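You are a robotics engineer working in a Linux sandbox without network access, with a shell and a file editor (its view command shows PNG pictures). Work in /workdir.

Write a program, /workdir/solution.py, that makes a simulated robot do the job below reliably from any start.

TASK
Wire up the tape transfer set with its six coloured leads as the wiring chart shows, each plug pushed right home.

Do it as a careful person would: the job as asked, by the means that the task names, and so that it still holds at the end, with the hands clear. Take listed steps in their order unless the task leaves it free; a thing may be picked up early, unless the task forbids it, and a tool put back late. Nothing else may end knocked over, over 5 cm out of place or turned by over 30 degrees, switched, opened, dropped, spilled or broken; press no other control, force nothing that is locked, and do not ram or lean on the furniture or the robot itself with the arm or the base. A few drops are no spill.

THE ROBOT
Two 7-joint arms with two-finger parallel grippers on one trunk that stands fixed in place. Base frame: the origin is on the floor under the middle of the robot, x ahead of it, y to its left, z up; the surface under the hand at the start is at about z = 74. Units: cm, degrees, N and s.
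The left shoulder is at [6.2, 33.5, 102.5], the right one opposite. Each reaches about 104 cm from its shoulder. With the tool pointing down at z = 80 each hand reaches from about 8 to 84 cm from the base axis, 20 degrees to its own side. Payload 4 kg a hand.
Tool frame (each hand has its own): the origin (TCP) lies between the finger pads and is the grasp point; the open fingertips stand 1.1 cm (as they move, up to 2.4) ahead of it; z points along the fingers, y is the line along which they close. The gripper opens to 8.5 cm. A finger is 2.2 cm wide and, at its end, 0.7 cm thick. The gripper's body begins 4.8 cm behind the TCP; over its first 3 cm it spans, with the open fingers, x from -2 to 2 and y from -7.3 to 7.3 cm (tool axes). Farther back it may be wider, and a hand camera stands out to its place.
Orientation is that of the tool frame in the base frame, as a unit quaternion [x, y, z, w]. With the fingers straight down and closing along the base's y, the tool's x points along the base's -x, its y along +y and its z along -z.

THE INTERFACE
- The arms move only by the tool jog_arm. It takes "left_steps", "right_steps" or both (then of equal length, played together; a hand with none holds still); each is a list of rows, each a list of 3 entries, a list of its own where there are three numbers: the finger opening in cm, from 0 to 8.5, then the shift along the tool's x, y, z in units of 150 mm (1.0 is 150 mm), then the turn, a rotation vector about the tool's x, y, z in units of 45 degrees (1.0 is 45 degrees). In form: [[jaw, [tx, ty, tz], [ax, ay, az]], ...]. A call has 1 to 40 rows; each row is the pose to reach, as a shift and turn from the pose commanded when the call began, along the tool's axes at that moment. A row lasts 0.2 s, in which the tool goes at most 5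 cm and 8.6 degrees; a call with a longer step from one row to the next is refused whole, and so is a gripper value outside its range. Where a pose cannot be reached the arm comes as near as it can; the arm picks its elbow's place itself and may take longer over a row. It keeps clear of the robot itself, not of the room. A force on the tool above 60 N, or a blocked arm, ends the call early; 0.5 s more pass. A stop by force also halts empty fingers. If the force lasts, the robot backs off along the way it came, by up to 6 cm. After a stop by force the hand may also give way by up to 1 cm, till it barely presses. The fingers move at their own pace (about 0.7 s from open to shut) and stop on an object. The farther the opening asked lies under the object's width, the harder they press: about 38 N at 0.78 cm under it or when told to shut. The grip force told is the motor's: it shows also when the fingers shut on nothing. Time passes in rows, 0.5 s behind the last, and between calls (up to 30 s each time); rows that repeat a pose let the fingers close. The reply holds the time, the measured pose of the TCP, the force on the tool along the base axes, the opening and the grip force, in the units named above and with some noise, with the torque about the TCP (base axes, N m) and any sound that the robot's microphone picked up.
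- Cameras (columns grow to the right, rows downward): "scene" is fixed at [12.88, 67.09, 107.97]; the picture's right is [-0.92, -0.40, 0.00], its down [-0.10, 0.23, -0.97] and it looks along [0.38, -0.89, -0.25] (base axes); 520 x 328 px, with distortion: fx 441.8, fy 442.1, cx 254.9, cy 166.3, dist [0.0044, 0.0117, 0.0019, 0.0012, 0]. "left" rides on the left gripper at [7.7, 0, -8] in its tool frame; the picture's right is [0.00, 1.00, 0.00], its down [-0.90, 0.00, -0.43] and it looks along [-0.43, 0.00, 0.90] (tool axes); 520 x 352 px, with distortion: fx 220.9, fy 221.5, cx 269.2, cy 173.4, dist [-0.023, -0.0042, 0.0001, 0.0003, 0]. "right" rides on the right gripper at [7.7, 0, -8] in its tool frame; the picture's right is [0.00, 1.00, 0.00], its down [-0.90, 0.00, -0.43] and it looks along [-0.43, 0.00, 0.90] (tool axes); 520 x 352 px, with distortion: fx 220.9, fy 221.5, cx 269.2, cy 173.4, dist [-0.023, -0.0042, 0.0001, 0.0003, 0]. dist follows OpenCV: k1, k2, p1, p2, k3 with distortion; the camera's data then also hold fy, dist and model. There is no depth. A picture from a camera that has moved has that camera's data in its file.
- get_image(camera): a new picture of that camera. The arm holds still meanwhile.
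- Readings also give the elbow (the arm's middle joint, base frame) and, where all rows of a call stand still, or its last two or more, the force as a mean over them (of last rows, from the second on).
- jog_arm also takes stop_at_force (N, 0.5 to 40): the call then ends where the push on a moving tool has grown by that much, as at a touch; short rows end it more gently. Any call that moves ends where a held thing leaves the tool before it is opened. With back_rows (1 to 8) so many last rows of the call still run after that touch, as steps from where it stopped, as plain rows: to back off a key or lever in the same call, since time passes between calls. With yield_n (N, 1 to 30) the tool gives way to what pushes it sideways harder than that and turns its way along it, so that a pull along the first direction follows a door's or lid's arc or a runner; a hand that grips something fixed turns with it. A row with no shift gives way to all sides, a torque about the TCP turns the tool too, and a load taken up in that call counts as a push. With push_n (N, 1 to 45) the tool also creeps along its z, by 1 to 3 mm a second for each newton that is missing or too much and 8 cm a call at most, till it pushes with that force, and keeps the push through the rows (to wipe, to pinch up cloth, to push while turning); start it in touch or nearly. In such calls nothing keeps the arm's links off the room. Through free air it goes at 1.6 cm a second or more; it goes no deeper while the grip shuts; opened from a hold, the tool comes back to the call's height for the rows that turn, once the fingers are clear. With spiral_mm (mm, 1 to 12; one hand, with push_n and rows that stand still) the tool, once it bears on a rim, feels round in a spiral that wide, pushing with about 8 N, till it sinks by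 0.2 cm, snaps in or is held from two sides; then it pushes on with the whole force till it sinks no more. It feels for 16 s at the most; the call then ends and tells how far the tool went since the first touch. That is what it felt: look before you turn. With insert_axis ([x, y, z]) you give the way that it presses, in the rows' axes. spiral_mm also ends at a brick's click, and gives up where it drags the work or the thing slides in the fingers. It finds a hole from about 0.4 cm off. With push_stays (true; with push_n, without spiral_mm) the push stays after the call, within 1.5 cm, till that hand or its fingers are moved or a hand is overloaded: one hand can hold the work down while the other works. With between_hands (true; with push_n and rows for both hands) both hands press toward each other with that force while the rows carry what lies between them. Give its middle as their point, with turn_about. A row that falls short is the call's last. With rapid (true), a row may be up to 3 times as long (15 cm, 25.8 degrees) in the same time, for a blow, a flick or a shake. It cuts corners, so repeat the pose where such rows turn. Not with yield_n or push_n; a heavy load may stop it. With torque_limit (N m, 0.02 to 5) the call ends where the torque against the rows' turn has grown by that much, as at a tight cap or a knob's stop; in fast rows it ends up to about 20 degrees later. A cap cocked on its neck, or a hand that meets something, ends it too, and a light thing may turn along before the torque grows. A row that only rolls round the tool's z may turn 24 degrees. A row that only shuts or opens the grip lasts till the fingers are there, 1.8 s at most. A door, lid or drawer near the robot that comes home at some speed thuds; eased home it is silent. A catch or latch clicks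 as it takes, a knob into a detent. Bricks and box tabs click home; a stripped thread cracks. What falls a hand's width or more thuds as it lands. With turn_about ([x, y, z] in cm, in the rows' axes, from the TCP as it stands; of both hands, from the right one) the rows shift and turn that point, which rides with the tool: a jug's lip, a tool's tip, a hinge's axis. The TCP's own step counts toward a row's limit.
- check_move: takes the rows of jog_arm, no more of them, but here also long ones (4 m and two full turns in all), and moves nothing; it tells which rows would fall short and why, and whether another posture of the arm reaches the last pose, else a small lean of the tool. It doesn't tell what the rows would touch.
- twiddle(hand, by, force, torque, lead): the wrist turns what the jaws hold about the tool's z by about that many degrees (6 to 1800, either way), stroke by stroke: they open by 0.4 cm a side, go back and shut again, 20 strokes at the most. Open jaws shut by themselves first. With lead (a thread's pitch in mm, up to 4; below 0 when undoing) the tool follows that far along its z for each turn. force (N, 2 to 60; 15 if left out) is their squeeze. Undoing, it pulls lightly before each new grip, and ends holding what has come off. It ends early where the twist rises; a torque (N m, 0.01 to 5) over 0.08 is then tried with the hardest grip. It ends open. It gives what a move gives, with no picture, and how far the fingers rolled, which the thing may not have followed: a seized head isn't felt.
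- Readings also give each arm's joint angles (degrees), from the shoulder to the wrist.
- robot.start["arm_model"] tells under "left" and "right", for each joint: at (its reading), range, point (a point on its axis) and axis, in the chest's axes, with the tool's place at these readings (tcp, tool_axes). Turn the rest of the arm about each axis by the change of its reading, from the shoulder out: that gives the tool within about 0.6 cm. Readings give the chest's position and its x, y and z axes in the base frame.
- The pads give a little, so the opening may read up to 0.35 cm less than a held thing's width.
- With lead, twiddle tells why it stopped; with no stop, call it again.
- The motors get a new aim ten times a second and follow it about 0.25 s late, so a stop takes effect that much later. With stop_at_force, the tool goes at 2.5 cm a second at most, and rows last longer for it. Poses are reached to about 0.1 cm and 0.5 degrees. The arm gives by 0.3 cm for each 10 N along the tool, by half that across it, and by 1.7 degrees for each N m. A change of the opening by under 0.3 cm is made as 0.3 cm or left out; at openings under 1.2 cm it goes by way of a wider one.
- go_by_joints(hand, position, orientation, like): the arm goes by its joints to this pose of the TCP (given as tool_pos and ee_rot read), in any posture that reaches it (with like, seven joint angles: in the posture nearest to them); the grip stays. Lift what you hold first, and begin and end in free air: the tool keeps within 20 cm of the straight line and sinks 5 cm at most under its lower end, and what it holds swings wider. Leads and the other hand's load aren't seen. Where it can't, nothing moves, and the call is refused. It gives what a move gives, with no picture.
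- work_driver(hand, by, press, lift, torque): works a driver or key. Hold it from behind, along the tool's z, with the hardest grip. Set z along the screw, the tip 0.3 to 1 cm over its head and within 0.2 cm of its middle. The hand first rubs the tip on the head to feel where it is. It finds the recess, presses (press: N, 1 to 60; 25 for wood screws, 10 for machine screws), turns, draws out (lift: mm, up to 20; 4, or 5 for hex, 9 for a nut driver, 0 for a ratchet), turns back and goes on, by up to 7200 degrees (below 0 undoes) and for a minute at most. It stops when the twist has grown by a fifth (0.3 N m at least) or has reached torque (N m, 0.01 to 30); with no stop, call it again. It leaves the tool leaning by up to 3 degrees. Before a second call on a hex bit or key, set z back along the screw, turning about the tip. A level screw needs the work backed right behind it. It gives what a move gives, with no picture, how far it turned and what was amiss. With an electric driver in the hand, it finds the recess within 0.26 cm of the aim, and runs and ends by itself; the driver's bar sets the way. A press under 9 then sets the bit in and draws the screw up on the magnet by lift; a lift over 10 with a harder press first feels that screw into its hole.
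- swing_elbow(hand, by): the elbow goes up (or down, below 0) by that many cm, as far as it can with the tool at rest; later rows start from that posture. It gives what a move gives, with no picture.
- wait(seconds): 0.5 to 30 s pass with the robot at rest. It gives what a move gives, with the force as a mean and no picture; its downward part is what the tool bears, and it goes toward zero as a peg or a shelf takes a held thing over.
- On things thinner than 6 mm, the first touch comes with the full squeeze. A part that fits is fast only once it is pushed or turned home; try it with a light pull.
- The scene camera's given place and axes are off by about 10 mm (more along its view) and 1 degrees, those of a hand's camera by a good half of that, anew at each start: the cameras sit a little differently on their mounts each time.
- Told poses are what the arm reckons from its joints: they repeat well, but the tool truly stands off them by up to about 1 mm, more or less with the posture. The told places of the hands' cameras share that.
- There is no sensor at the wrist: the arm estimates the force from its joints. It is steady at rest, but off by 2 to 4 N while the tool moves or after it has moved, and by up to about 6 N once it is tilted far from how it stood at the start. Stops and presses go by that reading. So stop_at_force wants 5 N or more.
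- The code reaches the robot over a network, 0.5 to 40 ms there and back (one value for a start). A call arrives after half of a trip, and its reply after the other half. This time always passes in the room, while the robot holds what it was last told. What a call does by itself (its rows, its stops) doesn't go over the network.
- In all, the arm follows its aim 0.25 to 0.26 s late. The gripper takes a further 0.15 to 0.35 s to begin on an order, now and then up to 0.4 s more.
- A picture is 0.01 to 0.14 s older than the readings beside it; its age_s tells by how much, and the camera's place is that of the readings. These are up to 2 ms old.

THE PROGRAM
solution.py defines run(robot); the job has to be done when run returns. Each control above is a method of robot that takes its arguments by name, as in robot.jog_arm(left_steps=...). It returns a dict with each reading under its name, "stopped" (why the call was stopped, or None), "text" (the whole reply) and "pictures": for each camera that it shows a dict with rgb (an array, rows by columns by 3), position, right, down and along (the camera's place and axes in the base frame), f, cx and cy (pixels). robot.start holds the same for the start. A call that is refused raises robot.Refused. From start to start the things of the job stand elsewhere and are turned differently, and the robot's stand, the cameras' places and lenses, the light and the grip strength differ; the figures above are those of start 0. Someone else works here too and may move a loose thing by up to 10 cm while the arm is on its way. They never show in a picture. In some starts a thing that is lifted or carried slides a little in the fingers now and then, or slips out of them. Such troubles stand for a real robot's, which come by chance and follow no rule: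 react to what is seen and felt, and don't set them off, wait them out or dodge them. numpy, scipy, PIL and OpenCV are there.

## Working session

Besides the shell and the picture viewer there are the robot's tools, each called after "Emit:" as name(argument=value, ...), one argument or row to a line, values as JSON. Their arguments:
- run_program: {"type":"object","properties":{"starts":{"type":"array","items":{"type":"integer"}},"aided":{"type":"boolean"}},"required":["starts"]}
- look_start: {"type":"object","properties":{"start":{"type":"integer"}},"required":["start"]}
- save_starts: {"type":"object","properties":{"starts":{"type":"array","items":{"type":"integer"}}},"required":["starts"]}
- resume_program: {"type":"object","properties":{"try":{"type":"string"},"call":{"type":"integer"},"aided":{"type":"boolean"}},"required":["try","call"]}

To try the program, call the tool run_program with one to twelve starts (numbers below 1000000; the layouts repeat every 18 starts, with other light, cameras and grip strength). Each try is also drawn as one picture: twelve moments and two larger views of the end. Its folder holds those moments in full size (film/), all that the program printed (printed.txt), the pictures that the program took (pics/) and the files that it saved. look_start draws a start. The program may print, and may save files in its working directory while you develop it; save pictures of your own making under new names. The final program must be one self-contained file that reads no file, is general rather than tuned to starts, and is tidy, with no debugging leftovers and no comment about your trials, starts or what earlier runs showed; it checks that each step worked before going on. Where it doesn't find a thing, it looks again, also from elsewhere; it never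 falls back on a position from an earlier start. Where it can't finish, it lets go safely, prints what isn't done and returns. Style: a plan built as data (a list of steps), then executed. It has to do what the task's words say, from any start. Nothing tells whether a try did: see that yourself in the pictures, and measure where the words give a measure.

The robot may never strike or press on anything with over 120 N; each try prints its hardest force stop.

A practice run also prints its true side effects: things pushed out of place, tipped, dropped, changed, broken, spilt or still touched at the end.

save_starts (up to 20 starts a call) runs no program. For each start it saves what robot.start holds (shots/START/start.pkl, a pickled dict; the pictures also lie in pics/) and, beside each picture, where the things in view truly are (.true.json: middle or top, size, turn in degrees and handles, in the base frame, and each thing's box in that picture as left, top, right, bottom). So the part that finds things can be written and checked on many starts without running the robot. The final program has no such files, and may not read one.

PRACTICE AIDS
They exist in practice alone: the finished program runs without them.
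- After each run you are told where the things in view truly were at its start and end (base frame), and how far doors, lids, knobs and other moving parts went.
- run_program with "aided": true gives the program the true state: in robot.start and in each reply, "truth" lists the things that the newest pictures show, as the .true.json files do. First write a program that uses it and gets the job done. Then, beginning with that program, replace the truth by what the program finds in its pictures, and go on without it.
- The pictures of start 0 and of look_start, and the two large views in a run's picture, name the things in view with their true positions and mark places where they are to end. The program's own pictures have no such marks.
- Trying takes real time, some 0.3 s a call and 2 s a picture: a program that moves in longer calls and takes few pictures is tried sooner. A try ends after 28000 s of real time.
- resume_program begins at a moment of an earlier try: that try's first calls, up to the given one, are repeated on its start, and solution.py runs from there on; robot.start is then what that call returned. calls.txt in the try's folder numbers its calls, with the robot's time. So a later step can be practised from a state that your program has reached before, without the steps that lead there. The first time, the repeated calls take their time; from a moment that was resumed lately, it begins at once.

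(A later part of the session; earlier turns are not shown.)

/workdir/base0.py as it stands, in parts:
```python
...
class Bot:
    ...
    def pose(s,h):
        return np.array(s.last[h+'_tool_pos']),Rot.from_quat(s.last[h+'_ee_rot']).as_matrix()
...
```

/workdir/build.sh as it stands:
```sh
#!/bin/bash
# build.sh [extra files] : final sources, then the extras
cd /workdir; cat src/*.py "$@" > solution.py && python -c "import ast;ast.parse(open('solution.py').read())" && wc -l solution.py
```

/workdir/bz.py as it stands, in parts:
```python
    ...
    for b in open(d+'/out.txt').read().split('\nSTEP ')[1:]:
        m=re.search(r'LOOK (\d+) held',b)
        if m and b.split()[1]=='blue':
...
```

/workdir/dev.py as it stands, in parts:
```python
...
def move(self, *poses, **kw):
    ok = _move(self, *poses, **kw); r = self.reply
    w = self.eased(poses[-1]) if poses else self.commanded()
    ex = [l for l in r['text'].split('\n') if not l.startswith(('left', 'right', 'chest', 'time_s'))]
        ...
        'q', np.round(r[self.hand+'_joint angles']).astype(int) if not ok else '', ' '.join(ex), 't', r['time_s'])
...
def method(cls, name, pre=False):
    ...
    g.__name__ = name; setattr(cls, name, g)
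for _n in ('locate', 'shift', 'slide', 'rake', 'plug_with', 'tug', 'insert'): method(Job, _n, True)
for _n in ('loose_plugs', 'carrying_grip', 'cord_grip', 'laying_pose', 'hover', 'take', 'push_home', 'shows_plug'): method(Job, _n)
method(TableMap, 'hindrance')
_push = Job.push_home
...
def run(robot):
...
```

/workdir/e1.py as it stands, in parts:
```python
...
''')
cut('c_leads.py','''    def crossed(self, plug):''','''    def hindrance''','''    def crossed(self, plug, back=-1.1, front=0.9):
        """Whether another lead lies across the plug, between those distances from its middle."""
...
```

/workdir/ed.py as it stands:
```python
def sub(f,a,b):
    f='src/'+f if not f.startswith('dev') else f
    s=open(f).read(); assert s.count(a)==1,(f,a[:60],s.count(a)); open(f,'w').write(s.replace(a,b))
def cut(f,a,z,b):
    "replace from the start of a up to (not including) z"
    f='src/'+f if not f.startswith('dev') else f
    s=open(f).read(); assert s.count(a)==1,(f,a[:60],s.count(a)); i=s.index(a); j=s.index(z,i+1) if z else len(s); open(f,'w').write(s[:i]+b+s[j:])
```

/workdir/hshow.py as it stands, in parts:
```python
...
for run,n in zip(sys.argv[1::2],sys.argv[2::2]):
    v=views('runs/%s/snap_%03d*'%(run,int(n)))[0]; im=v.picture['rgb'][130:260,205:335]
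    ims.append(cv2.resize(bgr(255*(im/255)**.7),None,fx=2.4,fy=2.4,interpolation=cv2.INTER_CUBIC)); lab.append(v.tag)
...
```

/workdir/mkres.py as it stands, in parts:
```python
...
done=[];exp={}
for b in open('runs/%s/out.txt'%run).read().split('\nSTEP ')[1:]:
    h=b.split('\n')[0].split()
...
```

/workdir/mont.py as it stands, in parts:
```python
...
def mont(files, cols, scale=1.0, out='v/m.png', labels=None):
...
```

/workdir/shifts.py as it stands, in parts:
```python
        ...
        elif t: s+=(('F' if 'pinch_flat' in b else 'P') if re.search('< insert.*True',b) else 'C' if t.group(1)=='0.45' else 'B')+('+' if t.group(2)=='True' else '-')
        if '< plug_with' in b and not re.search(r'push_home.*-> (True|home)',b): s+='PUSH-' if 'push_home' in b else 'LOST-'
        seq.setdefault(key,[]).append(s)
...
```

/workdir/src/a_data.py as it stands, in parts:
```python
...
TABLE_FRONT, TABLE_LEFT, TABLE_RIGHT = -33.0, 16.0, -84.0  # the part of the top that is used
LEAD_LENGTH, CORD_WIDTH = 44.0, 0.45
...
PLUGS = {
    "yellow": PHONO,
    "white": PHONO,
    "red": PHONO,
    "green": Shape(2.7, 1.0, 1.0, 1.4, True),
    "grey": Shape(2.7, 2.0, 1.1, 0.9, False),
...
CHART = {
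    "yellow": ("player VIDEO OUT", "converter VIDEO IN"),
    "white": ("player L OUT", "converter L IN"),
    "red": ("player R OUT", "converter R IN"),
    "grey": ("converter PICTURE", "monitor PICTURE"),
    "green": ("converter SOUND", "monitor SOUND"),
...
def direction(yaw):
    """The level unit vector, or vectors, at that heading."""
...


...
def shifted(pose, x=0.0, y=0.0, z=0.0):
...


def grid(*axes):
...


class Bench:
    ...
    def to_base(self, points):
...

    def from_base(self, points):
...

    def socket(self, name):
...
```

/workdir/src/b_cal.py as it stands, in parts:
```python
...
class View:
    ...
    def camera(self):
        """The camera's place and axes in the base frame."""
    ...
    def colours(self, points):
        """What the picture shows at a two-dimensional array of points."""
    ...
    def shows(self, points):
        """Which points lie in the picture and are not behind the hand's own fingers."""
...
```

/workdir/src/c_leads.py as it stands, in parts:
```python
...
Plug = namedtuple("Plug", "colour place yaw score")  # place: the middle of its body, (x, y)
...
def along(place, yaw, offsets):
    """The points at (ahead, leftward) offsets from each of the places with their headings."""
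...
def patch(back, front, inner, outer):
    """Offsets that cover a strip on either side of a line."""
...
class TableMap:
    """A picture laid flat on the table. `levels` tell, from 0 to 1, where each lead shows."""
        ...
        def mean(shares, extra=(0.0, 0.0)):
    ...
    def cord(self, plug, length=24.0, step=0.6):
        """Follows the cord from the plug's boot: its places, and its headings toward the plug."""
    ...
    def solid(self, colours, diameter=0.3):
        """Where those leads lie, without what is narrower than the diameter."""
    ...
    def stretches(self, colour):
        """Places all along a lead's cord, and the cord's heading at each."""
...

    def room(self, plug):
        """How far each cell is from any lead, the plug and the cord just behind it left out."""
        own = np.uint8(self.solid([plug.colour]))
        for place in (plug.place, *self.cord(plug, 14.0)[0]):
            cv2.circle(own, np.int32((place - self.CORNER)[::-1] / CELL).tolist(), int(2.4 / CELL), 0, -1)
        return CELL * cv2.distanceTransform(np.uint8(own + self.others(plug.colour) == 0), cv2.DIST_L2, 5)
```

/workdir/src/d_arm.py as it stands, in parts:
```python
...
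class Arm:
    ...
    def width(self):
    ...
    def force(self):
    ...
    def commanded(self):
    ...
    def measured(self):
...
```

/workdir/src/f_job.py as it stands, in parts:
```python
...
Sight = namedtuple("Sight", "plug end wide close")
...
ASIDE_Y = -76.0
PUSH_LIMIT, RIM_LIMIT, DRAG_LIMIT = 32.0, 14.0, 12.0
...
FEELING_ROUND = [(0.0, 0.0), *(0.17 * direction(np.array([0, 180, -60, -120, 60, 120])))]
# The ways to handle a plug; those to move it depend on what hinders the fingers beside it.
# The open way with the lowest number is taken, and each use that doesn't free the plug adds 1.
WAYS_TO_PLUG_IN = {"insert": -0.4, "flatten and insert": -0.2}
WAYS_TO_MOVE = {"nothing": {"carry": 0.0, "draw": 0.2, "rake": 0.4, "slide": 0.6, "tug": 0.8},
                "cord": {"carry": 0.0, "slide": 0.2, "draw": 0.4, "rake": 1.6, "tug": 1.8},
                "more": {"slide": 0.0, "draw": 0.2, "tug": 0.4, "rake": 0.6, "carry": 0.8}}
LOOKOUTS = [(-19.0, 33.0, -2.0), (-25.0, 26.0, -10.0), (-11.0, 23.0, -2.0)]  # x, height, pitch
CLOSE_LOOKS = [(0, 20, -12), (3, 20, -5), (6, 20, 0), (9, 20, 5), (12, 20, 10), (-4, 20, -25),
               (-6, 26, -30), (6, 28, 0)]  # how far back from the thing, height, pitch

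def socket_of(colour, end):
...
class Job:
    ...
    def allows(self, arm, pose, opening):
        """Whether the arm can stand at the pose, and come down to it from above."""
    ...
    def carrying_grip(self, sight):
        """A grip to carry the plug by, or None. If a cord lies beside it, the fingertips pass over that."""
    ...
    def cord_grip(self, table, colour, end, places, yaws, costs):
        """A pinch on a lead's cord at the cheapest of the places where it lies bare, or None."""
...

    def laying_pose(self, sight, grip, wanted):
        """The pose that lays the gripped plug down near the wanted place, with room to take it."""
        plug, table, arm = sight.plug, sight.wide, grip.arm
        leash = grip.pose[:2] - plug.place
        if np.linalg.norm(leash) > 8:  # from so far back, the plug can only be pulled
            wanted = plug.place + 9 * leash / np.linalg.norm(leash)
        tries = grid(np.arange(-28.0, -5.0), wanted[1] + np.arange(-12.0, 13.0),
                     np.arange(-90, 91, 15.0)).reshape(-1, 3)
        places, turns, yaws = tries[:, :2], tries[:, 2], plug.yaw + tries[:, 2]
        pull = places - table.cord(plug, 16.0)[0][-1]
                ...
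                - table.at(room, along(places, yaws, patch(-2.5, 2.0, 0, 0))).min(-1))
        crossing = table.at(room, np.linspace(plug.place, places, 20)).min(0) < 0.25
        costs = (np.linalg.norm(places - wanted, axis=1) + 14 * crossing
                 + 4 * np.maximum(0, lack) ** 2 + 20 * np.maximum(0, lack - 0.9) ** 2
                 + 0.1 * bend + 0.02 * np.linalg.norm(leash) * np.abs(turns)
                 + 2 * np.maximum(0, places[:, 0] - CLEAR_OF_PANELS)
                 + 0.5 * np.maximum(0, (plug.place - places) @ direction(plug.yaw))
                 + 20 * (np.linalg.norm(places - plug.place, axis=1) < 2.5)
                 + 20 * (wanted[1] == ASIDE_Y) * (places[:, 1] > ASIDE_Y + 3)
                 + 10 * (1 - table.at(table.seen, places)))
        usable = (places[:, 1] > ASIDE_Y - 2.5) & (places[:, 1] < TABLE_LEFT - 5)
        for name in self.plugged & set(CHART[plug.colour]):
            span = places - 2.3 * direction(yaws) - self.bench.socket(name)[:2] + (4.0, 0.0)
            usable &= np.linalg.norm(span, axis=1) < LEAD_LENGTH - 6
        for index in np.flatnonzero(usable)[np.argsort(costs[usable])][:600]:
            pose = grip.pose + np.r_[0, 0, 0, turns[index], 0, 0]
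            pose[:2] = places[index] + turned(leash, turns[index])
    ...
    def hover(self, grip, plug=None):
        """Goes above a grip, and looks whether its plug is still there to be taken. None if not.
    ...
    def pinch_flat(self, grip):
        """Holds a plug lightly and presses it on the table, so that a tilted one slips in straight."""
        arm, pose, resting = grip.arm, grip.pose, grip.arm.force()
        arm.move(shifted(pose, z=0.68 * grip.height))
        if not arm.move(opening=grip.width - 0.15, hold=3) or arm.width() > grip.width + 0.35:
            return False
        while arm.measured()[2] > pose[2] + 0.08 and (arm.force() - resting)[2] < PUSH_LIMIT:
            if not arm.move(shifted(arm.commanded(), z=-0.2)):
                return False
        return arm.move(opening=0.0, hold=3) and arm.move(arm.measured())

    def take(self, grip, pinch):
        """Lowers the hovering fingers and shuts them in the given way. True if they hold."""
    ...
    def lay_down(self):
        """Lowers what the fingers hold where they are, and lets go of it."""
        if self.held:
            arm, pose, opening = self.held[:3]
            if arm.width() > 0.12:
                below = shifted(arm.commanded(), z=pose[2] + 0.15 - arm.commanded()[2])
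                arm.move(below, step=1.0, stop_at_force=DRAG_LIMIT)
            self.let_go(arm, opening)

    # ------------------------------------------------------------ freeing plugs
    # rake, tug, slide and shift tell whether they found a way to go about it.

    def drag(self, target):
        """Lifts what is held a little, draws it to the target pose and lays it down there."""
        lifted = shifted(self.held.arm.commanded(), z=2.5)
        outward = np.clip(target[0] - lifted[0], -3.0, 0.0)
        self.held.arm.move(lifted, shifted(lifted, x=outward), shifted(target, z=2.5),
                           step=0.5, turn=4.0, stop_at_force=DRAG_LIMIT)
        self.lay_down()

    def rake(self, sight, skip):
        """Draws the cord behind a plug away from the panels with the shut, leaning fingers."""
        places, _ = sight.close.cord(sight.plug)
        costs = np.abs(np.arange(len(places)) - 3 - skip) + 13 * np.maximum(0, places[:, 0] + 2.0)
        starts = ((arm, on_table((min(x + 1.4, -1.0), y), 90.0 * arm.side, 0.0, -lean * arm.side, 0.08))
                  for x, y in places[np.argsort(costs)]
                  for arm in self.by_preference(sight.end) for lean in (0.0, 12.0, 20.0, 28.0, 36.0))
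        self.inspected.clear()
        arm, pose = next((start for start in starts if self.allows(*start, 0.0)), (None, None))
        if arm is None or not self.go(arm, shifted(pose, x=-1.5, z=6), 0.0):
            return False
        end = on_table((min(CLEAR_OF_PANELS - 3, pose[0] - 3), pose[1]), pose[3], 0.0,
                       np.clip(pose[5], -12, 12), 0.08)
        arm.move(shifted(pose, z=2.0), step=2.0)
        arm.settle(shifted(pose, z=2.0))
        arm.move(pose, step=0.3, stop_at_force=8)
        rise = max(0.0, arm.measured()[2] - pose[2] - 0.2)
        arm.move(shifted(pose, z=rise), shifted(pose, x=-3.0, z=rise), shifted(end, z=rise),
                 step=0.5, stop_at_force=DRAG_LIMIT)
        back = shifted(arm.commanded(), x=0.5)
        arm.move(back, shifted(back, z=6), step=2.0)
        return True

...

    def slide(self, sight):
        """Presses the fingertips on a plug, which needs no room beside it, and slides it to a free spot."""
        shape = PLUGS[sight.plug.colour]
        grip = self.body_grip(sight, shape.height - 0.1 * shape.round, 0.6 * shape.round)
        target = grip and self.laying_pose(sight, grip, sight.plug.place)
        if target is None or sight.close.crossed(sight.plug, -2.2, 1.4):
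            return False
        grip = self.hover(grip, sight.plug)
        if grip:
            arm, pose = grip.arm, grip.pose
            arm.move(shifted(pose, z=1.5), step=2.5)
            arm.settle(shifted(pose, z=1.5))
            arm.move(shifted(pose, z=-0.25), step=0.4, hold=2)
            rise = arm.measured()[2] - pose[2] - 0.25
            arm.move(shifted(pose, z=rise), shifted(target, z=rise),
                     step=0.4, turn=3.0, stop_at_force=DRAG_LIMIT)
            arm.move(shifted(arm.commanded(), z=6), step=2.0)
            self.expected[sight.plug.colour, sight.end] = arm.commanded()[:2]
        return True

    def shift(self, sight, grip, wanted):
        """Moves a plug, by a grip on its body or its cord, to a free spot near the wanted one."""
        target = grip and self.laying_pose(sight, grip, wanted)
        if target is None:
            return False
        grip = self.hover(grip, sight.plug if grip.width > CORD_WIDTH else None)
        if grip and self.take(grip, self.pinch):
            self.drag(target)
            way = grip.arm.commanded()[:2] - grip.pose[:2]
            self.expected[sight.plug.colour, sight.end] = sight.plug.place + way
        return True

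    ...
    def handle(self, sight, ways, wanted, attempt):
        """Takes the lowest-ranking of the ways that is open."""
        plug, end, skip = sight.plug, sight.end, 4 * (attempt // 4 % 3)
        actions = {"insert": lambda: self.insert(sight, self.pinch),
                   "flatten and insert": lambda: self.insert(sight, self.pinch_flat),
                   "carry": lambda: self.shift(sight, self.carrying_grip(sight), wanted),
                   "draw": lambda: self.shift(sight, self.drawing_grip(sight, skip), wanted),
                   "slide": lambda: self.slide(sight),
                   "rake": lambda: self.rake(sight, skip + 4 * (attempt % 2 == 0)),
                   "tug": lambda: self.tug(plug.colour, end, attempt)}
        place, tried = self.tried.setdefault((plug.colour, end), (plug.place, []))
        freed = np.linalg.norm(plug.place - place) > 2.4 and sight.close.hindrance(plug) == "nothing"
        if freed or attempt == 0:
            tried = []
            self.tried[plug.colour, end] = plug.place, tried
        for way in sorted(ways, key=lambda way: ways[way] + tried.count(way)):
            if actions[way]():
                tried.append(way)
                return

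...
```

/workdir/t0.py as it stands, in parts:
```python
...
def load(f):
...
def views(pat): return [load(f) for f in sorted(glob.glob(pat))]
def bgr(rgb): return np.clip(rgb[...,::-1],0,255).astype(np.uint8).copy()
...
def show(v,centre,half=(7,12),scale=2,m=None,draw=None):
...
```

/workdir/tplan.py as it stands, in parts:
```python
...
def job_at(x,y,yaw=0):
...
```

View /workdir/v/m.png

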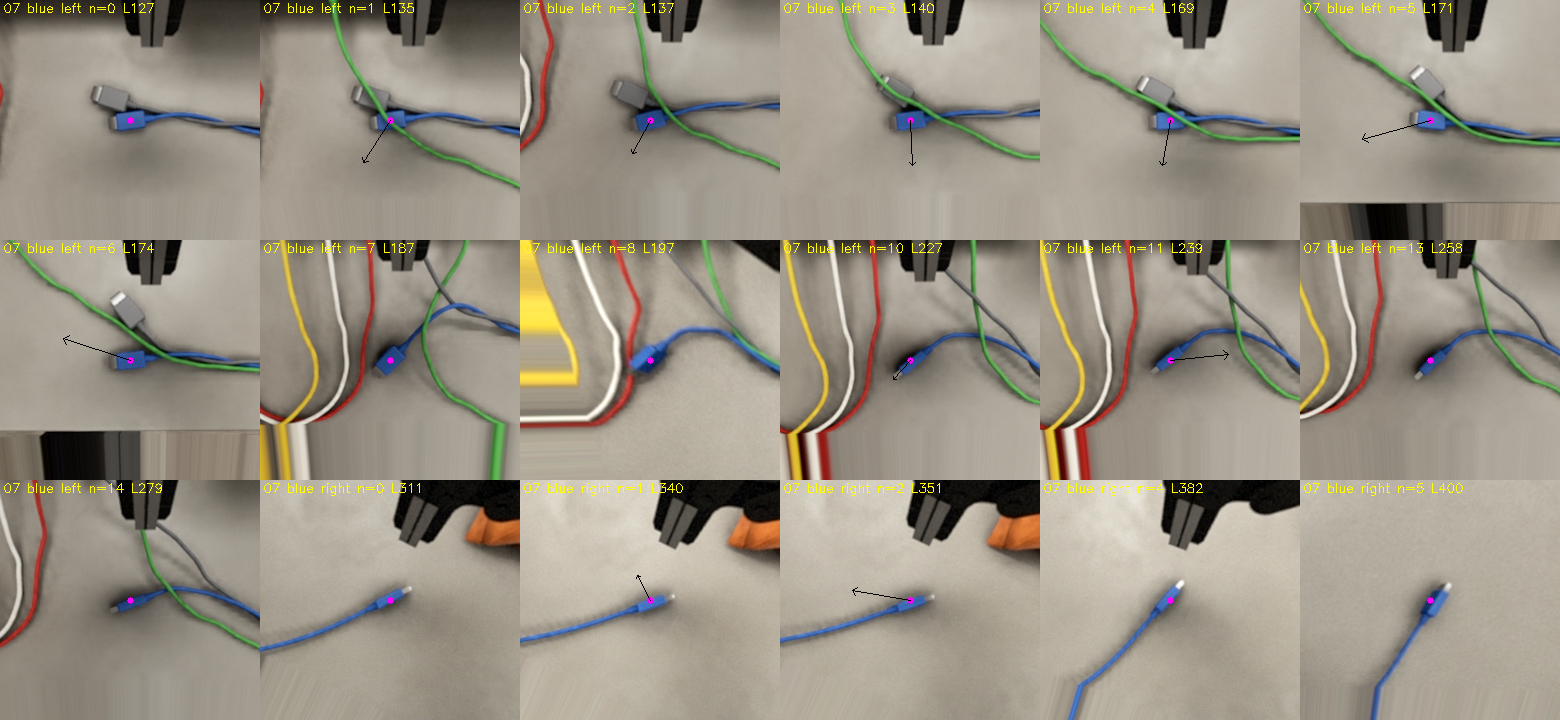

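```bash
cd /workdir && cat > slides.py <<'E'
import re,glob,sys,numpy as np
for d in sorted(sum((glob.glob('runs/%s_*'%p) for p in sys.argv[1:]),[])):
    try: B=open(d+'/out.txt').read().split('\nSTEP ')[1:]
    except: continue
    for k,b in enumerate(B):
        S=re.findall(r'[lr] slide (FAIL)? ?\[(.*?)\] e \[(.*?)\] F \[(.*?)\]',b)
        if len(S)<4: continue
        h=b.split('\n')[0].split(); P=[[np.array(x.split(),float) for x in s[1:]] for s in S]
        loc=lambda b:(lambda m:m and np.array(m.groups(),float))(re.search(r'< locate .*-> Plug\(\w+, \[\s*(\S+)\s+(\S+)\s*\], (\S+),',b))
        p=loc(b); q=next((loc(c) for c in B[k+1:] if c.split()[:3]==h[:3] or c.split()[:2]==h[:2] and h[0]!='plug_in'),None)
        way=(P[2][0]-P[1][0])[:2]; u=np.array([np.cos(np.radians(p[2])),np.sin(np.radians(p[2]))]); v=np.array([-u[1],u[0]])
        print(d[5:8],d[-3:],*h[1:4],'touch %.2f F %.0f/%.0f'%(P[1][0][2]+P[1][1][2]-76.4,P[1][2][2]-P[0][2][2],P[2][2][2]-P[0][2][2]),'way %.1f %.1f'%(way@u,way@v),'moved %.1f %.1f'%((q-p)[:2]@u,(q-p)[:2]@v) if q is not None else '',S[2][0])
E
python slides.py 026 027 | head -60
```

```text
026 500 yellow right n=1 touch 1.02 F 4/5 way -2.1 1.4 moved -1.3 1.5 
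026 500 red right n=1 touch 0.93 F 3/9 way 1.0 -2.4 moved 0.7 -1.1 
026 500 green right n=1 touch 0.85 F 4/-1 way -0.4 2.6 moved -0.1 0.7 
026 500 blue right n=1 touch 0.84 F 7/6 way 0.2 -3.7 moved 0.1 -3.0 
026 502 white right n=1 touch 1.06 F 6/-1 way 0.5 2.7 moved 0.0 0.4 
026 502 blue left n=2 touch 0.87 F 4/4 way -0.4 6.7 moved -0.0 0.8 
026 503 yellow right n=1 touch 1.04 F 4/-0 way 1.6 4.9 moved 0.4 0.6 
026 503 red right n=1 touch 0.98 F 5/9 way -3.1 -4.8 moved -2.6 -4.0 
026 503 red right n=3 touch 1.01 F 4/7 way 4.1 -0.6 moved 3.7 -0.4 
026 503 red right n=5 touch 0.97 F 3/9 way 1.5 3.2 moved 1.4 3.0 
026 505 white right n=1 touch 1.01 F 4/1 way 1.0 3.3 moved 0.5 0.6 
026 506 red left n=1 touch 1.02 F 4/4 way 3.0 2.6 moved 2.5 2.5 
026 506 yellow right n=1 touch 1.03 F 3/3 way -2.5 2.4 moved -2.2 2.5 
026 506 blue left n=1 touch 0.86 F 6/6 way 5.9 -2.8 moved 4.3 -2.1 
026 507 yellow left n=1 touch 1.02 F 2/5 way 1.3 2.5 moved 1.1 1.3 
026 507 yellow right n=1 touch 1.00 F 3/4 way -4.9 1.3 moved -4.2 1.1 
026 507 grey left n=3 touch 1.07 F 4/6 way 0.3 4.4 moved 0.1 2.8 
026 507 grey right n=1 touch 1.06 F 5/4 way -2.8 -4.4 moved -1.4 -4.0 
026 511 yellow right n=1 touch 1.03 F 5/-1 way -2.0 4.5 moved -1.1 1.2 
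026 511 yellow right n=3 touch 1.03 F 5/10 way -1.0 -2.5 moved -1.3 -1.6 
026 511 red right n=1 touch 1.03 F 5/4 way -7.0 1.6 moved -6.0 1.4 
026 511 yellow right n=5 touch 1.04 F 3/-0 way 0.5 -3.0 moved 0.2 -1.3 
026 511 yellow right n=7 touch 1.01 F 4/-2 way -0.3 4.2 moved -0.0 0.7 
026 512 yellow right n=1 touch 1.03 F 5/0 way 2.5 3.8 moved 1.7 0.8 
026 514 yellow right n=1 touch 1.09 F 4/3 way -6.6 -2.5 moved -5.9 -2.6 
026 515 blue left n=1 touch 0.90 F 4/4 way -0.9 3.4 moved -0.4 1.6 
026 516 grey right n=1 touch 1.12 F 7/0 way 1.1 5.6 moved 0.4 1.2 
026 517 yellow right n=1 touch 0.96 F 6/6 way -4.8 -2.9 moved -4.2 -2.9 
026 517 white right n=1 touch 1.00 F 3/-0 way 0.5 2.5 moved 0.4 0.5 
026 517 blue left n=1 touch 0.87 F 6/-1 way 0.4 8.4 moved -0.1 0.6 
026 517 grey left n=1 touch 1.07 F 5/5 way 5.7 -3.5 moved 3.9 -2.9 
026 517 red right n=1 touch 1.09 F 3/2 way -2.9 -2.2 moved -2.3 -2.1 
027 516 yellow right n=3 touch 0.94 F 5/-0 way -0.1 -10.7 moved -0.4 0.9 
027 601 yellow right n=2 touch 0.98 F 4/-0 way -5.4 -6.6 moved -2.0 -2.8 FAIL
027 601 yellow right n=4 touch 1.00 F 3/7 way -1.0 2.9 moved -0.8 2.7 
027 605 grey n=1 t touch 1.22 F 3/0 way 4.6 7.6 moved 4.1 5.6 
027 605 grey right n=1 touch 1.11 F 4/3 way -3.4 2.2 moved -1.9 1.6 
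027 607 yellow right n=2 touch 1.19 F 8/0 way -0.2 -3.7 moved -0.1 -0.8 
027 607 yellow right n=5 touch 1.00 F 2/-1 way 0.1 -3.2 moved 0.1 -0.5 
027 607 blue left n=6 touch 0.85 F 6/5 way 6.7 -2.7 moved 19.7 -13.1 
027 607 grey left n=5 touch 1.09 F 4/4 way 2.0 -2.6 moved 0.5 -2.1 
027 610 white right n=1 touch 0.98 F 4/-2 way 1.5 7.9 moved 0.2 0.7 
027 611 yellow right n=2 touch 1.01 F 6/7 way -1.6 2.3 moved -1.5 2.3 
027 611 red right n=2 touch 1.02 F 3/0 way 0.8 2.8 moved 0.5 0.5 
027 614 yellow right n=2 touch 1.02 F 5/4 way -7.8 1.7 moved -6.6 2.2 
027 614 blue left n=1 touch 0.86 F 5/4 way 7.2 0.3 moved 5.8 0.5 
027 625 yellow right n=3 touch 1.05 F 3/8 way 1.8 2.1 moved 5.6 -3.2 
027 625 yellow right n=6 touch 0.98 F 2/-1 way 0.2 4.2 moved 0.1 2.8 
027 628 yellow right n=2 touch 1.04 F 4/-1 way -0.6 -5.4 moved -0.0 -0.3 
```

```bash
cd /workdir && sed -n 248,272p src/f_job.py; cat t0.py | head -50; grep -n "STEP plug_in yellow right n=1 \|STEP plug_in blue left n=1 \|STEP plug_in blue left n=10 \|STEP plug_in yellow right n=0" runs/027_start6{07,25,01,28}/out.txt; head -5 runs/027_start625/calls.txt | cut -c1-150
```

```text
    # ------------------------------------------------------------ taking and laying down

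    def hover(self, grip, plug=None):
        """Goes above a grip, and looks whether its plug is still there to be taken. None if not.

        A nose can pass for part of the body, so of two sightings the one farther back counts.
        A plug that doesn't show from here is taken once it has been found at the same place again.
        """
        self.inspected.clear()
        if not self.go(grip.arm, shifted(grip.pose, z=6), grip.opening):
            return None
        if plug is None:
            return grip
        table = TableMap(grip.arm.look(), self.bench)
        for seen in table.plugs(plug.colour):
            ahead, aside = turned(seen.place - plug.place, -plug.yaw)
            turn = near_angle(seen.yaw - plug.yaw, 0)
            if seen.score > 0.35 and -1.0 < ahead < 1.5 and abs(aside) < 0.7 and abs(turn) < 12:
                way = turned((min(ahead, 0.0), aside / 2), plug.yaw)
                trimmed = grip._replace(pose=grip.pose + np.r_[way, 0, turn / 2, 0, 0])
                return None if table.crossed(seen) else trimmed
        found_again = np.linalg.norm(plug.place - self.unconfirmed) < 0.5
        self.unconfirmed = plug.place
        return grip if found_again and plug.score > 0.5 and not table.crossed(plug) else None

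import sys,glob,pickle,time
exec(''.join(open(f).read() for f in sorted(glob.glob('src/*.py'))))
np.set_printoptions(precision=2,suppress=True,linewidth=200)
from mont import mont
def load(f):
    r=pickle.load(open(f,'rb')); v=View(r['picture'],r['hand'],r['tool'],r['opening'],r['mount']); v.bench=Bench(*r['bench']); v.bench.socket_y=r['socket_y']
    v.truth=r['truth']; v.file=f; v.name=f.split('/')[-1][9:-4]; v.tag=f.split('start')[-1].replace('/snap','')[:-4]; return v
def views(pat): return [load(f) for f in sorted(glob.glob(pat))]
def bgr(rgb): return np.clip(rgb[...,::-1],0,255).astype(np.uint8).copy()
def true_plugs(v,col):
    return [(v.bench.from_base(np.array(t['centre'])),t['yaw']+90-v.bench.yaw,t.get('tilt')) for t in v.truth or [] if t['name']==col+' plug']
PAL=dict(yellow=(0,220,255),white=(255,255,255),red=(0,0,255),green=(0,200,0),grey=(255,0,255),blue=(255,100,0))
def show(v,centre,half=(7,12),scale=2,m=None,draw=None):
    m=m or TableMap(v,v.bench)
    P=grid(centre[0]+np.arange(half[0],-half[0],-.1/scale),centre[1]+np.arange(half[1],-half[1],-.1/scale),[74.5])[:,:,0]
    im=bgr(255*(v.colours(v.bench.to_base(P))/255)**.8)
    L=np.clip(sum(m.at(m.levels[c],P[...,:2])[...,None]*PAL[c] for c in PAL)+40*(1-m.at(m.seen,P[...,:2]))[...,None],0,255).astype(np.uint8)
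    px=lambda p:(int((centre[1]+half[1]-p[1])*10*scale),int((centre[0]+half[0]-p[0])*10*scale))
    if draw: draw(im,px,m)
    return np.hstack([im,L])
runs/027_start607/out.txt:444:STEP plug_in yellow right n=0 t 396.2
runs/027_start607/out.txt:652:STEP plug_in yellow right n=1 t 561.7
runs/027_start607/out.txt:1170:STEP plug_in blue left n=1 t 971.8
runs/027_start607/out.txt:1892:STEP plug_in blue left n=10 t 1747.9
runs/027_start625/out.txt:406:STEP plug_in yellow right n=0 t 359.0
runs/027_start625/out.txt:548:STEP plug_in yellow right n=1 t 469.5
runs/027_start625/out.txt:1510:STEP plug_in blue left n=1 t 1324.9
runs/027_start601/out.txt:364:STEP plug_in yellow right n=0 t 348.6
runs/027_start601/out.txt:477:STEP plug_in yellow right n=1 t 432.8
runs/027_start628/out.txt:431:STEP plug_in yellow right n=0 t 419.5
runs/027_start628/out.txt:538:STEP plug_in yellow right n=1 t 498.3
1 2.3 s go_by_joints
2 4.7 s go_by_joints
3 8.8 s jog_arm
4 8.8 s get_image
5 11.4 s go_by_joints
```

```bash
cd /workdir && cat > e2.py <<'E'
from ed import *
sub('c_leads.py','''    def room(self, plug):''','''    def neighbours(self, plug):
        """The other leads on or beside a plug, the worst first, each with the way to its side."""
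        offsets = patch(-2.0, 2.0, 0, PLUGS[plug.colour].width / 2 + 1.2)
        points = along(plug.place, plug.yaw, offsets)
        bared = self.at(self.levels[plug.colour], points) < 0.5
        covers = {colour: self.at(self.solid([colour]), points) * bared for colour in PLUGS}
        return [(colour, np.sign(cover @ offsets[:, 1]) * direction(plug.yaw + 90))
                for colour, cover in sorted(covers.items(), key=lambda item: -item[1].sum())
                if colour != plug.colour and cover.mean() > 0.02]

    def room(self, plug):''')
cut('f_job.py','WAYS_TO_MOVE = {','LOOKOUTS =','''WAYS_TO_MOVE = {
    "nothing": {"carry": 0.0, "draw": 0.2, "rake": 0.4, "slide": 0.6, "tug": 0.8},
    "cord": {"carry": 0.0, "part": 0.2, "carry wide": 0.3, "slide": 0.4, "draw": 0.6, "rake": 1.6, "tug": 1.8},
    "more": {"slide": 0.0, "draw": 0.2, "part": 0.3, "carry wide": 0.5, "tug": 0.6, "rake": 0.8},
}
''')
sub('f_job.py','''    def laying_pose(self, sight, grip, wanted):
        """The pose that lays the gripped plug down near the wanted place, with room to take it."""''','''    def laying_pose(self, sight, grip, wanted, swerve=0.0):
        """The pose that lays the gripped plug down near the wanted place, with room to take it.

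        swerve: how far to one side the plug should go, to shake off cords that run beside its own.
        """''')
sub('f_job.py','''                 + 20 * (wanted[1] == ASIDE_Y)''','''                 + 4 * np.maximum(0, swerve - np.abs((places - plug.place) @ direction(plug.yaw + 90)))
                 + 20 * (wanted[1] == ASIDE_Y)''')
cut('f_job.py','''        if not arm.move(opening=grip.width - 0.15, hold=3)''','''        return arm.move(opening=0.0, hold=3) and arm.move(arm.measured())''','''        arm.move(opening=grip.width - 0.15, hold=3)
        if arm.width() > grip.width + 0.35:
            return False
        for _ in range(10):
            if arm.measured()[2] < pose[2] + 0.08 or (arm.force() - resting)[2] > PUSH_LIMIT:
                break
            arm.move(shifted(arm.commanded(), z=-0.2))
''')
cut('f_job.py','''    def drag(self, target):''','''    def rake(self''','''    def drag(self, target, height=2.5):
        """Draws what is held to the target pose, at most that high up, and lays it down there."""
        start = self.held.arm.commanded()
        clear = shifted(start, x=np.clip(target[0] - start[0], -3.0, 0.0))
        self.held.arm.move(shifted(start, z=2.5), shifted(clear, z=2.5), shifted((clear + target) / 2, z=height),
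                           shifted(target, z=2.5), step=0.5, turn=4.0, stop_at_force=DRAG_LIMIT)
        self.lay_down()

''')
sub('f_job.py','''    def slide(self, sight):''','''    def part(self, sight):
        """Pulls a lead that hinders a plug away from it, by a bare stretch of its cord."""
        plug, table = sight.plug, sight.close
        for colour, side in table.neighbours(plug):
            anchors = [self.bench.socket(name)[:2] for name in self.plugged & set(CHART[colour])]
            places, yaws = table.stretches(colour)
            if len(anchors) == 2 or not len(places):
                continue
            costs = np.abs(np.linalg.norm(places - plug.place, axis=1) - 5)
            grip = self.cord_grip(table, colour, sight.end, places, yaws, costs)
            if grip is None:
                continue
            away = grip.pose[:2] - plug.place
            ways = PARTING_WAYS[np.argsort(-PARTING_WAYS @ (away / np.linalg.norm(away) + 0.7 * side))]
            for target in (shifted(grip.pose, *way) for way in ways[:len(ways) // 3]):
                if (TABLE_FRONT + 5 < target[0] < -5 and ASIDE_Y < target[1] < 5
                        and all(np.linalg.norm(target[:2] - at) < max(np.linalg.norm(grip.pose[:2] - at), 12)
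                                for at in anchors)
                        and self.allows(grip.arm, target, grip.opening)):
                    if self.hover(grip) and self.take(grip, self.pinch):
                        self.drag(target)
                    return True
        return False

    def slide(self, sight):''')
sub('f_job.py','''# The ways to handle a plug;''','''# The pulls by which a lead may be parted from a plug that it hinders.
PARTING_WAYS = np.concatenate([length * direction(np.arange(0, 360, 15)) for length in (13, 7)])
# The ways to handle a plug;''')
sub('f_job.py','''    def shift(self, sight, grip, wanted):''','''    def shift(self, sight, grip, wanted, swerve=0.0):''')
sub('f_job.py','''        target = grip and self.laying_pose(sight, grip, wanted)
        if target is None:
            return False
        grip = self.hover(grip, sight.plug if grip.width > CORD_WIDTH else None)
        if grip and self.take(grip, self.pinch):
            self.drag(target)''','''        target = grip and self.laying_pose(sight, grip, wanted, swerve)
        if target is None:
            return False
        grip = self.hover(grip, sight.plug if grip.width > CORD_WIDTH else None)
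        if grip and self.take(grip, self.pinch):
            self.drag(target, 2.5 + swerve / 2)''')
sub('f_job.py','''                   "draw": lambda''','''                   "carry wide": lambda: self.shift(sight, self.carrying_grip(sight), wanted, 8.0),
                   "part": lambda: self.part(sight),
                   "draw": lambda''')
sub('f_job.py','# rake, tug, slide and shift tell','# rake, tug, part, slide and shift tell')
sub('dev.py',"'tug', 'insert'): method","'tug', 'insert', 'part'): method")
sub('dev.py',"method(TableMap, 'hindrance')","method(TableMap, 'hindrance'); method(TableMap, 'neighbours')")
E
python e2.py && cat > tpart.py <<'E'
from tplan import *
import re
ims=[];lab=[]
def at(run,pat):
  for b in open('runs/%s/out.txt'%run).read().split('\nSTEP ')[1:]:
    h=b.split('\n')[0]
    m=re.search(r'< locate .*-> Plug\((\w+), \[\s*(\S+)\s+(\S+)\s*\], (\S+), (\S+)\)',b)
    if not re.search(pat,h) or not m: continue
    x,y,yaw,sc=map(float,m.groups()[1:]); s=b[:m.start()]; L=re.findall(r'LOOK (\d+)',s)
    v=views('runs/%s/snap_%03d*'%(run,int(L[-1])))[0]; w=views('runs/%s/snap_%03d*'%(run,int(L[-2])))[0]
    j=job_at(*v.bench.origin[:2],v.bench.yaw); col,end=h.split()[1:3]
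    txt=open('runs/%s/out.txt'%run).read(); txt=txt[:txt.index(h)]
    for bb in txt.split('\nSTEP ')[1:]:
        if re.search(r'push_home.*-> (True|home)',bb): j.plugged.add(socket_of(*bb.split()[1:3]))
    S=Sight(Plug(col,np.array([x,y]),yaw,sc),end,TableMap(w,j.bench),TableMap(v,j.bench)); R={}
    j.hover=lambda g,p=None:g
    def take(g,p): R['g']=g; return True
    j.take=take; j.drag=lambda t,*a:R.update(t=t)
    t0=time.time(); ok=j.part(S); dt=time.time()-t0
    g=j.carrying_grip(S); far=g and j.laying_pose(S,g,S.plug.place,8.)
    def draw(im,px,m):
        cv2.circle(im,px((x,y)),3,(255,0,255),-1)
        if ok: cv2.arrowedLine(im,px(R['g'].pose),px(R['t']),(0,0,0),1)
        if far is not None: cv2.arrowedLine(im,px((x,y)),px(far),(255,0,255),1)
    im=show(v,(x,y),(13,16),1,draw=draw); ims.append(im[:,:im.shape[1]//2]); lab.append(run[-3:]+' '+' '.join(h.split()[1:-2])+' '+','.join(c for c,_ in S.close.neighbours(S.plug))+' %.1f'%dt)
at('027_start607','yellow right n=[1258] |blue left n=[1356] |grey left n=[14] '); at('027_start625','yellow right n=(1|3|6|9|11) '); at('027_start601','yellow right n=[1357] '); at('027_start611','red right n=[13] ');at('027_start628','yellow right n=[12] ')
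mont(ims,5,1,'v/m.png',lab)
E
python tpart.py
```

```text
(no output)
```

View /workdir/v/m.png

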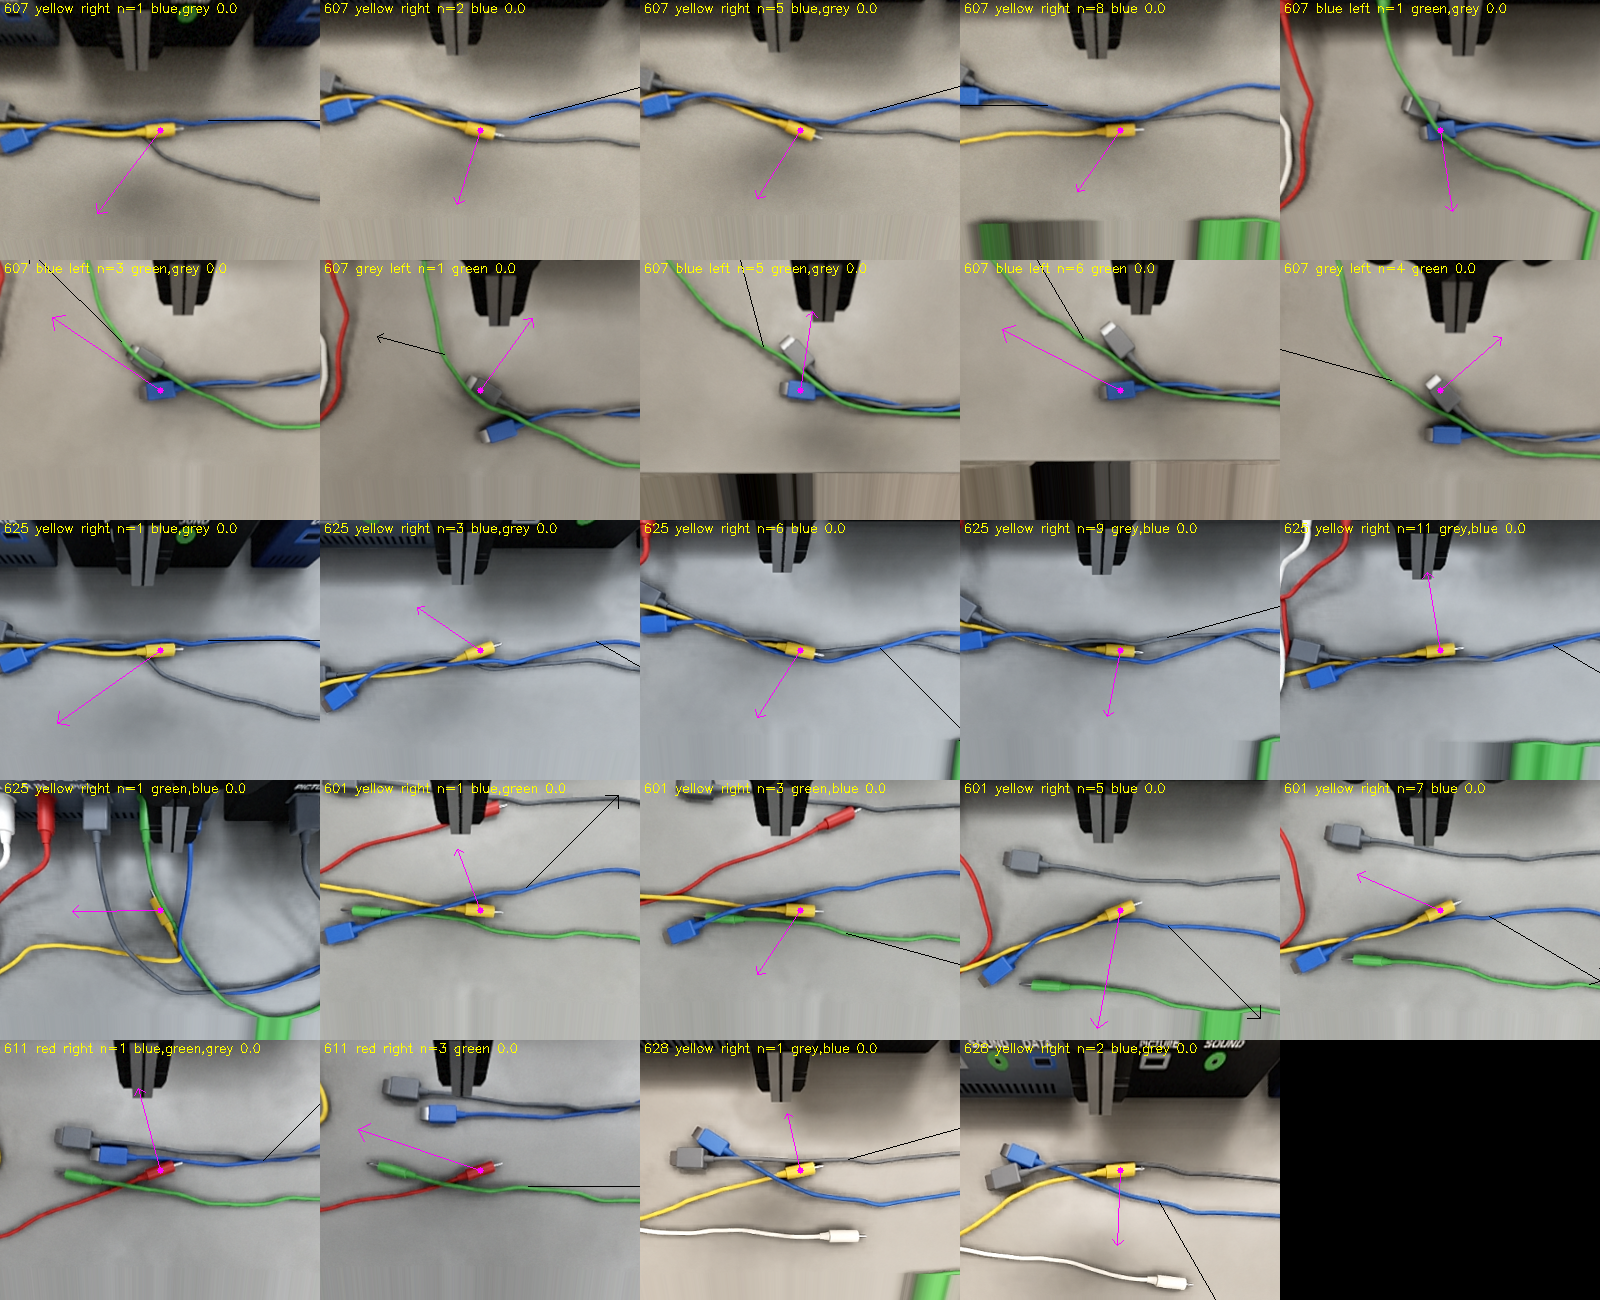

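```bash
cd /workdir && cat > clut.py <<'E'
from t0 import *
import json
for s in range(18):
    T={}
    for f in glob.glob('shots/%d/**/*.true.json'%s,recursive=True):
        d=json.load(open(f)); d=d if isinstance(d,list) else d.get('things',d)
        for t in d:
            if 'plug' not in t['name'] and 'lead' not in t['name']: T[t['name']]=t
    if s==0: print(list(T.values())[:3])
    print(s,[(n,np.round(t.get('centre') or t.get('top')).tolist()) for n,t in T.items()][:8])
E
python clut.py 2>&1 | cut -c1-420 | head -24
cat > far.py <<'E'
from t0 import *
import re
ims=[];lab=[]
seen=set()
for d in sorted(glob.glob('runs/02[46]_*')):
    L=int(d.split('start')[1])%18
    if L in seen: continue
    best=None
    for f in sorted(glob.glob(d+'/snap_*'))[:70]:
        v=load(f); e=v.bench.from_base(v.camera()[0]); sc=-abs(e[1]+76)+e[2]*2 if e[1]<-66 and e[2]>100 else -999
        if best is None or sc>best[0]: best=(sc,v)
    v=best[1]; seen.add(L)
    P=grid(np.arange(12,-42,-.25),np.arange(-55,-120,-.25),[74.5])[:,:,0]; B=v.bench.to_base(P)
    im=bgr(255*(v.colours(B)/255)**.8*v.shows(B)[...,None])
    for y in(-76,-90,-100): cv2.line(im,(int((-55-y)*4),0),(int((-55-y)*4),216),(255,0,255),1)
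    for x in(0,-28): cv2.line(im,(0,(12-x)*4),(260,(12-x)*4),(255,0,255),1)
    ims.append(im); lab.append('%d %.0f %.0f'%(L,*v.bench.origin[:2]))
mont(ims,6,1,'v/m.png',lab)
E
python far.py
```

```text
[]
0 []
1 []
2 []
3 []
4 []
5 []
6 []
7 []
8 []
9 []
10 []
11 []
12 []
13 []
14 []
15 []
16 []
17 []
```

View /workdir/v/m.png

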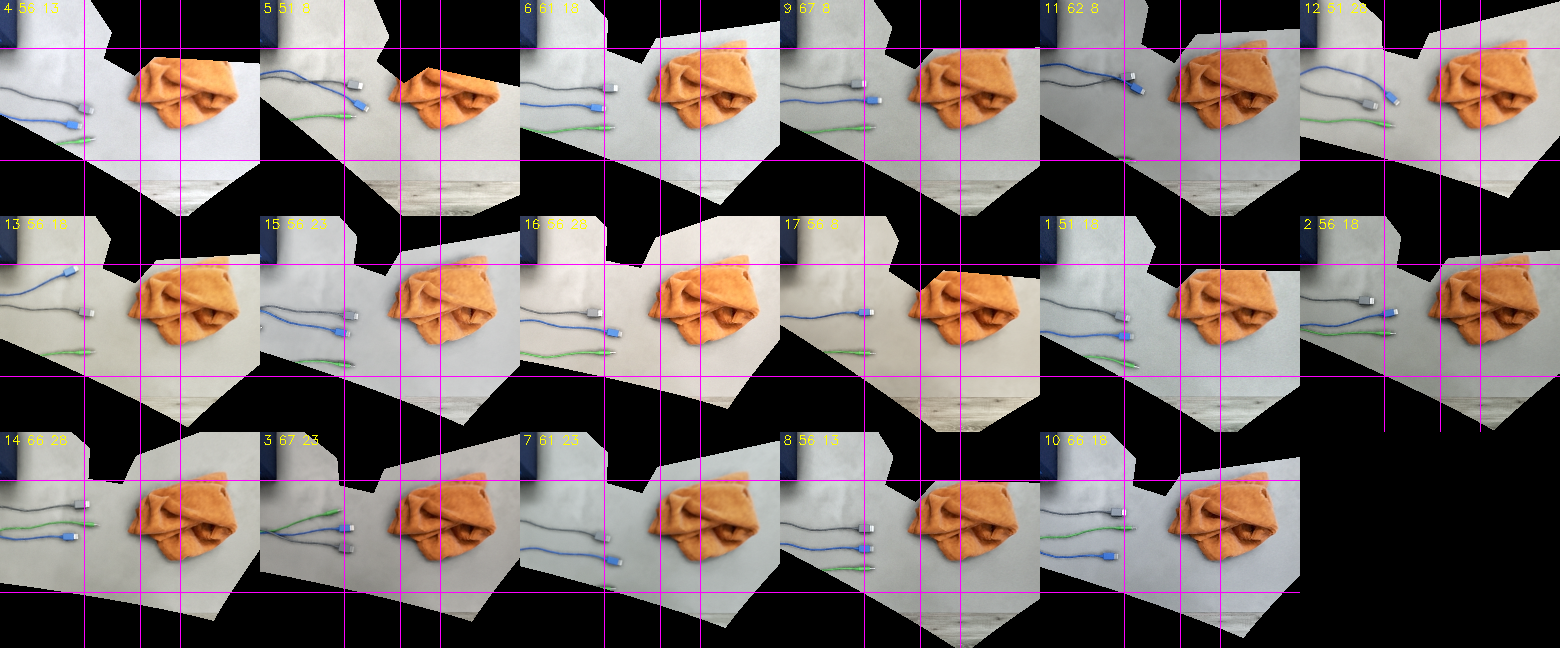

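```bash
cd /workdir && cat > e3.py <<'E'
from ed import *
sub('f_job.py','''# The pulls by which a lead may be parted from a plug that it hinders.
PARTING_WAYS = np.concatenate([length * direction(np.arange(0, 360, 15)) for length in (13, 7)])''','''# The pulls by which a lead may be parted from a plug; a long one along the lead would shove its far end.
PARTING_WAYS = np.concatenate([size * direction(np.arange(0, 360, 15)) for size in ((12, 7), (6, 6))])''')
sub('f_job.py','(away / np.linalg.norm(away) + 0.7 * side)','(1.5 * away / np.linalg.norm(away) + side)')
E
python e3.py && python tpart.py && ./build.sh dev.py && python smoke.py | tail -3 | cut -c1-200
```

```text
1533 solution.py
False (array([-11.7 , -28.19]), []) True
False (array([-11.7 , -28.19]), ['slide']) True
False (array([-11.7 , -28.19]), ['slide', 'carry wide']) True
```

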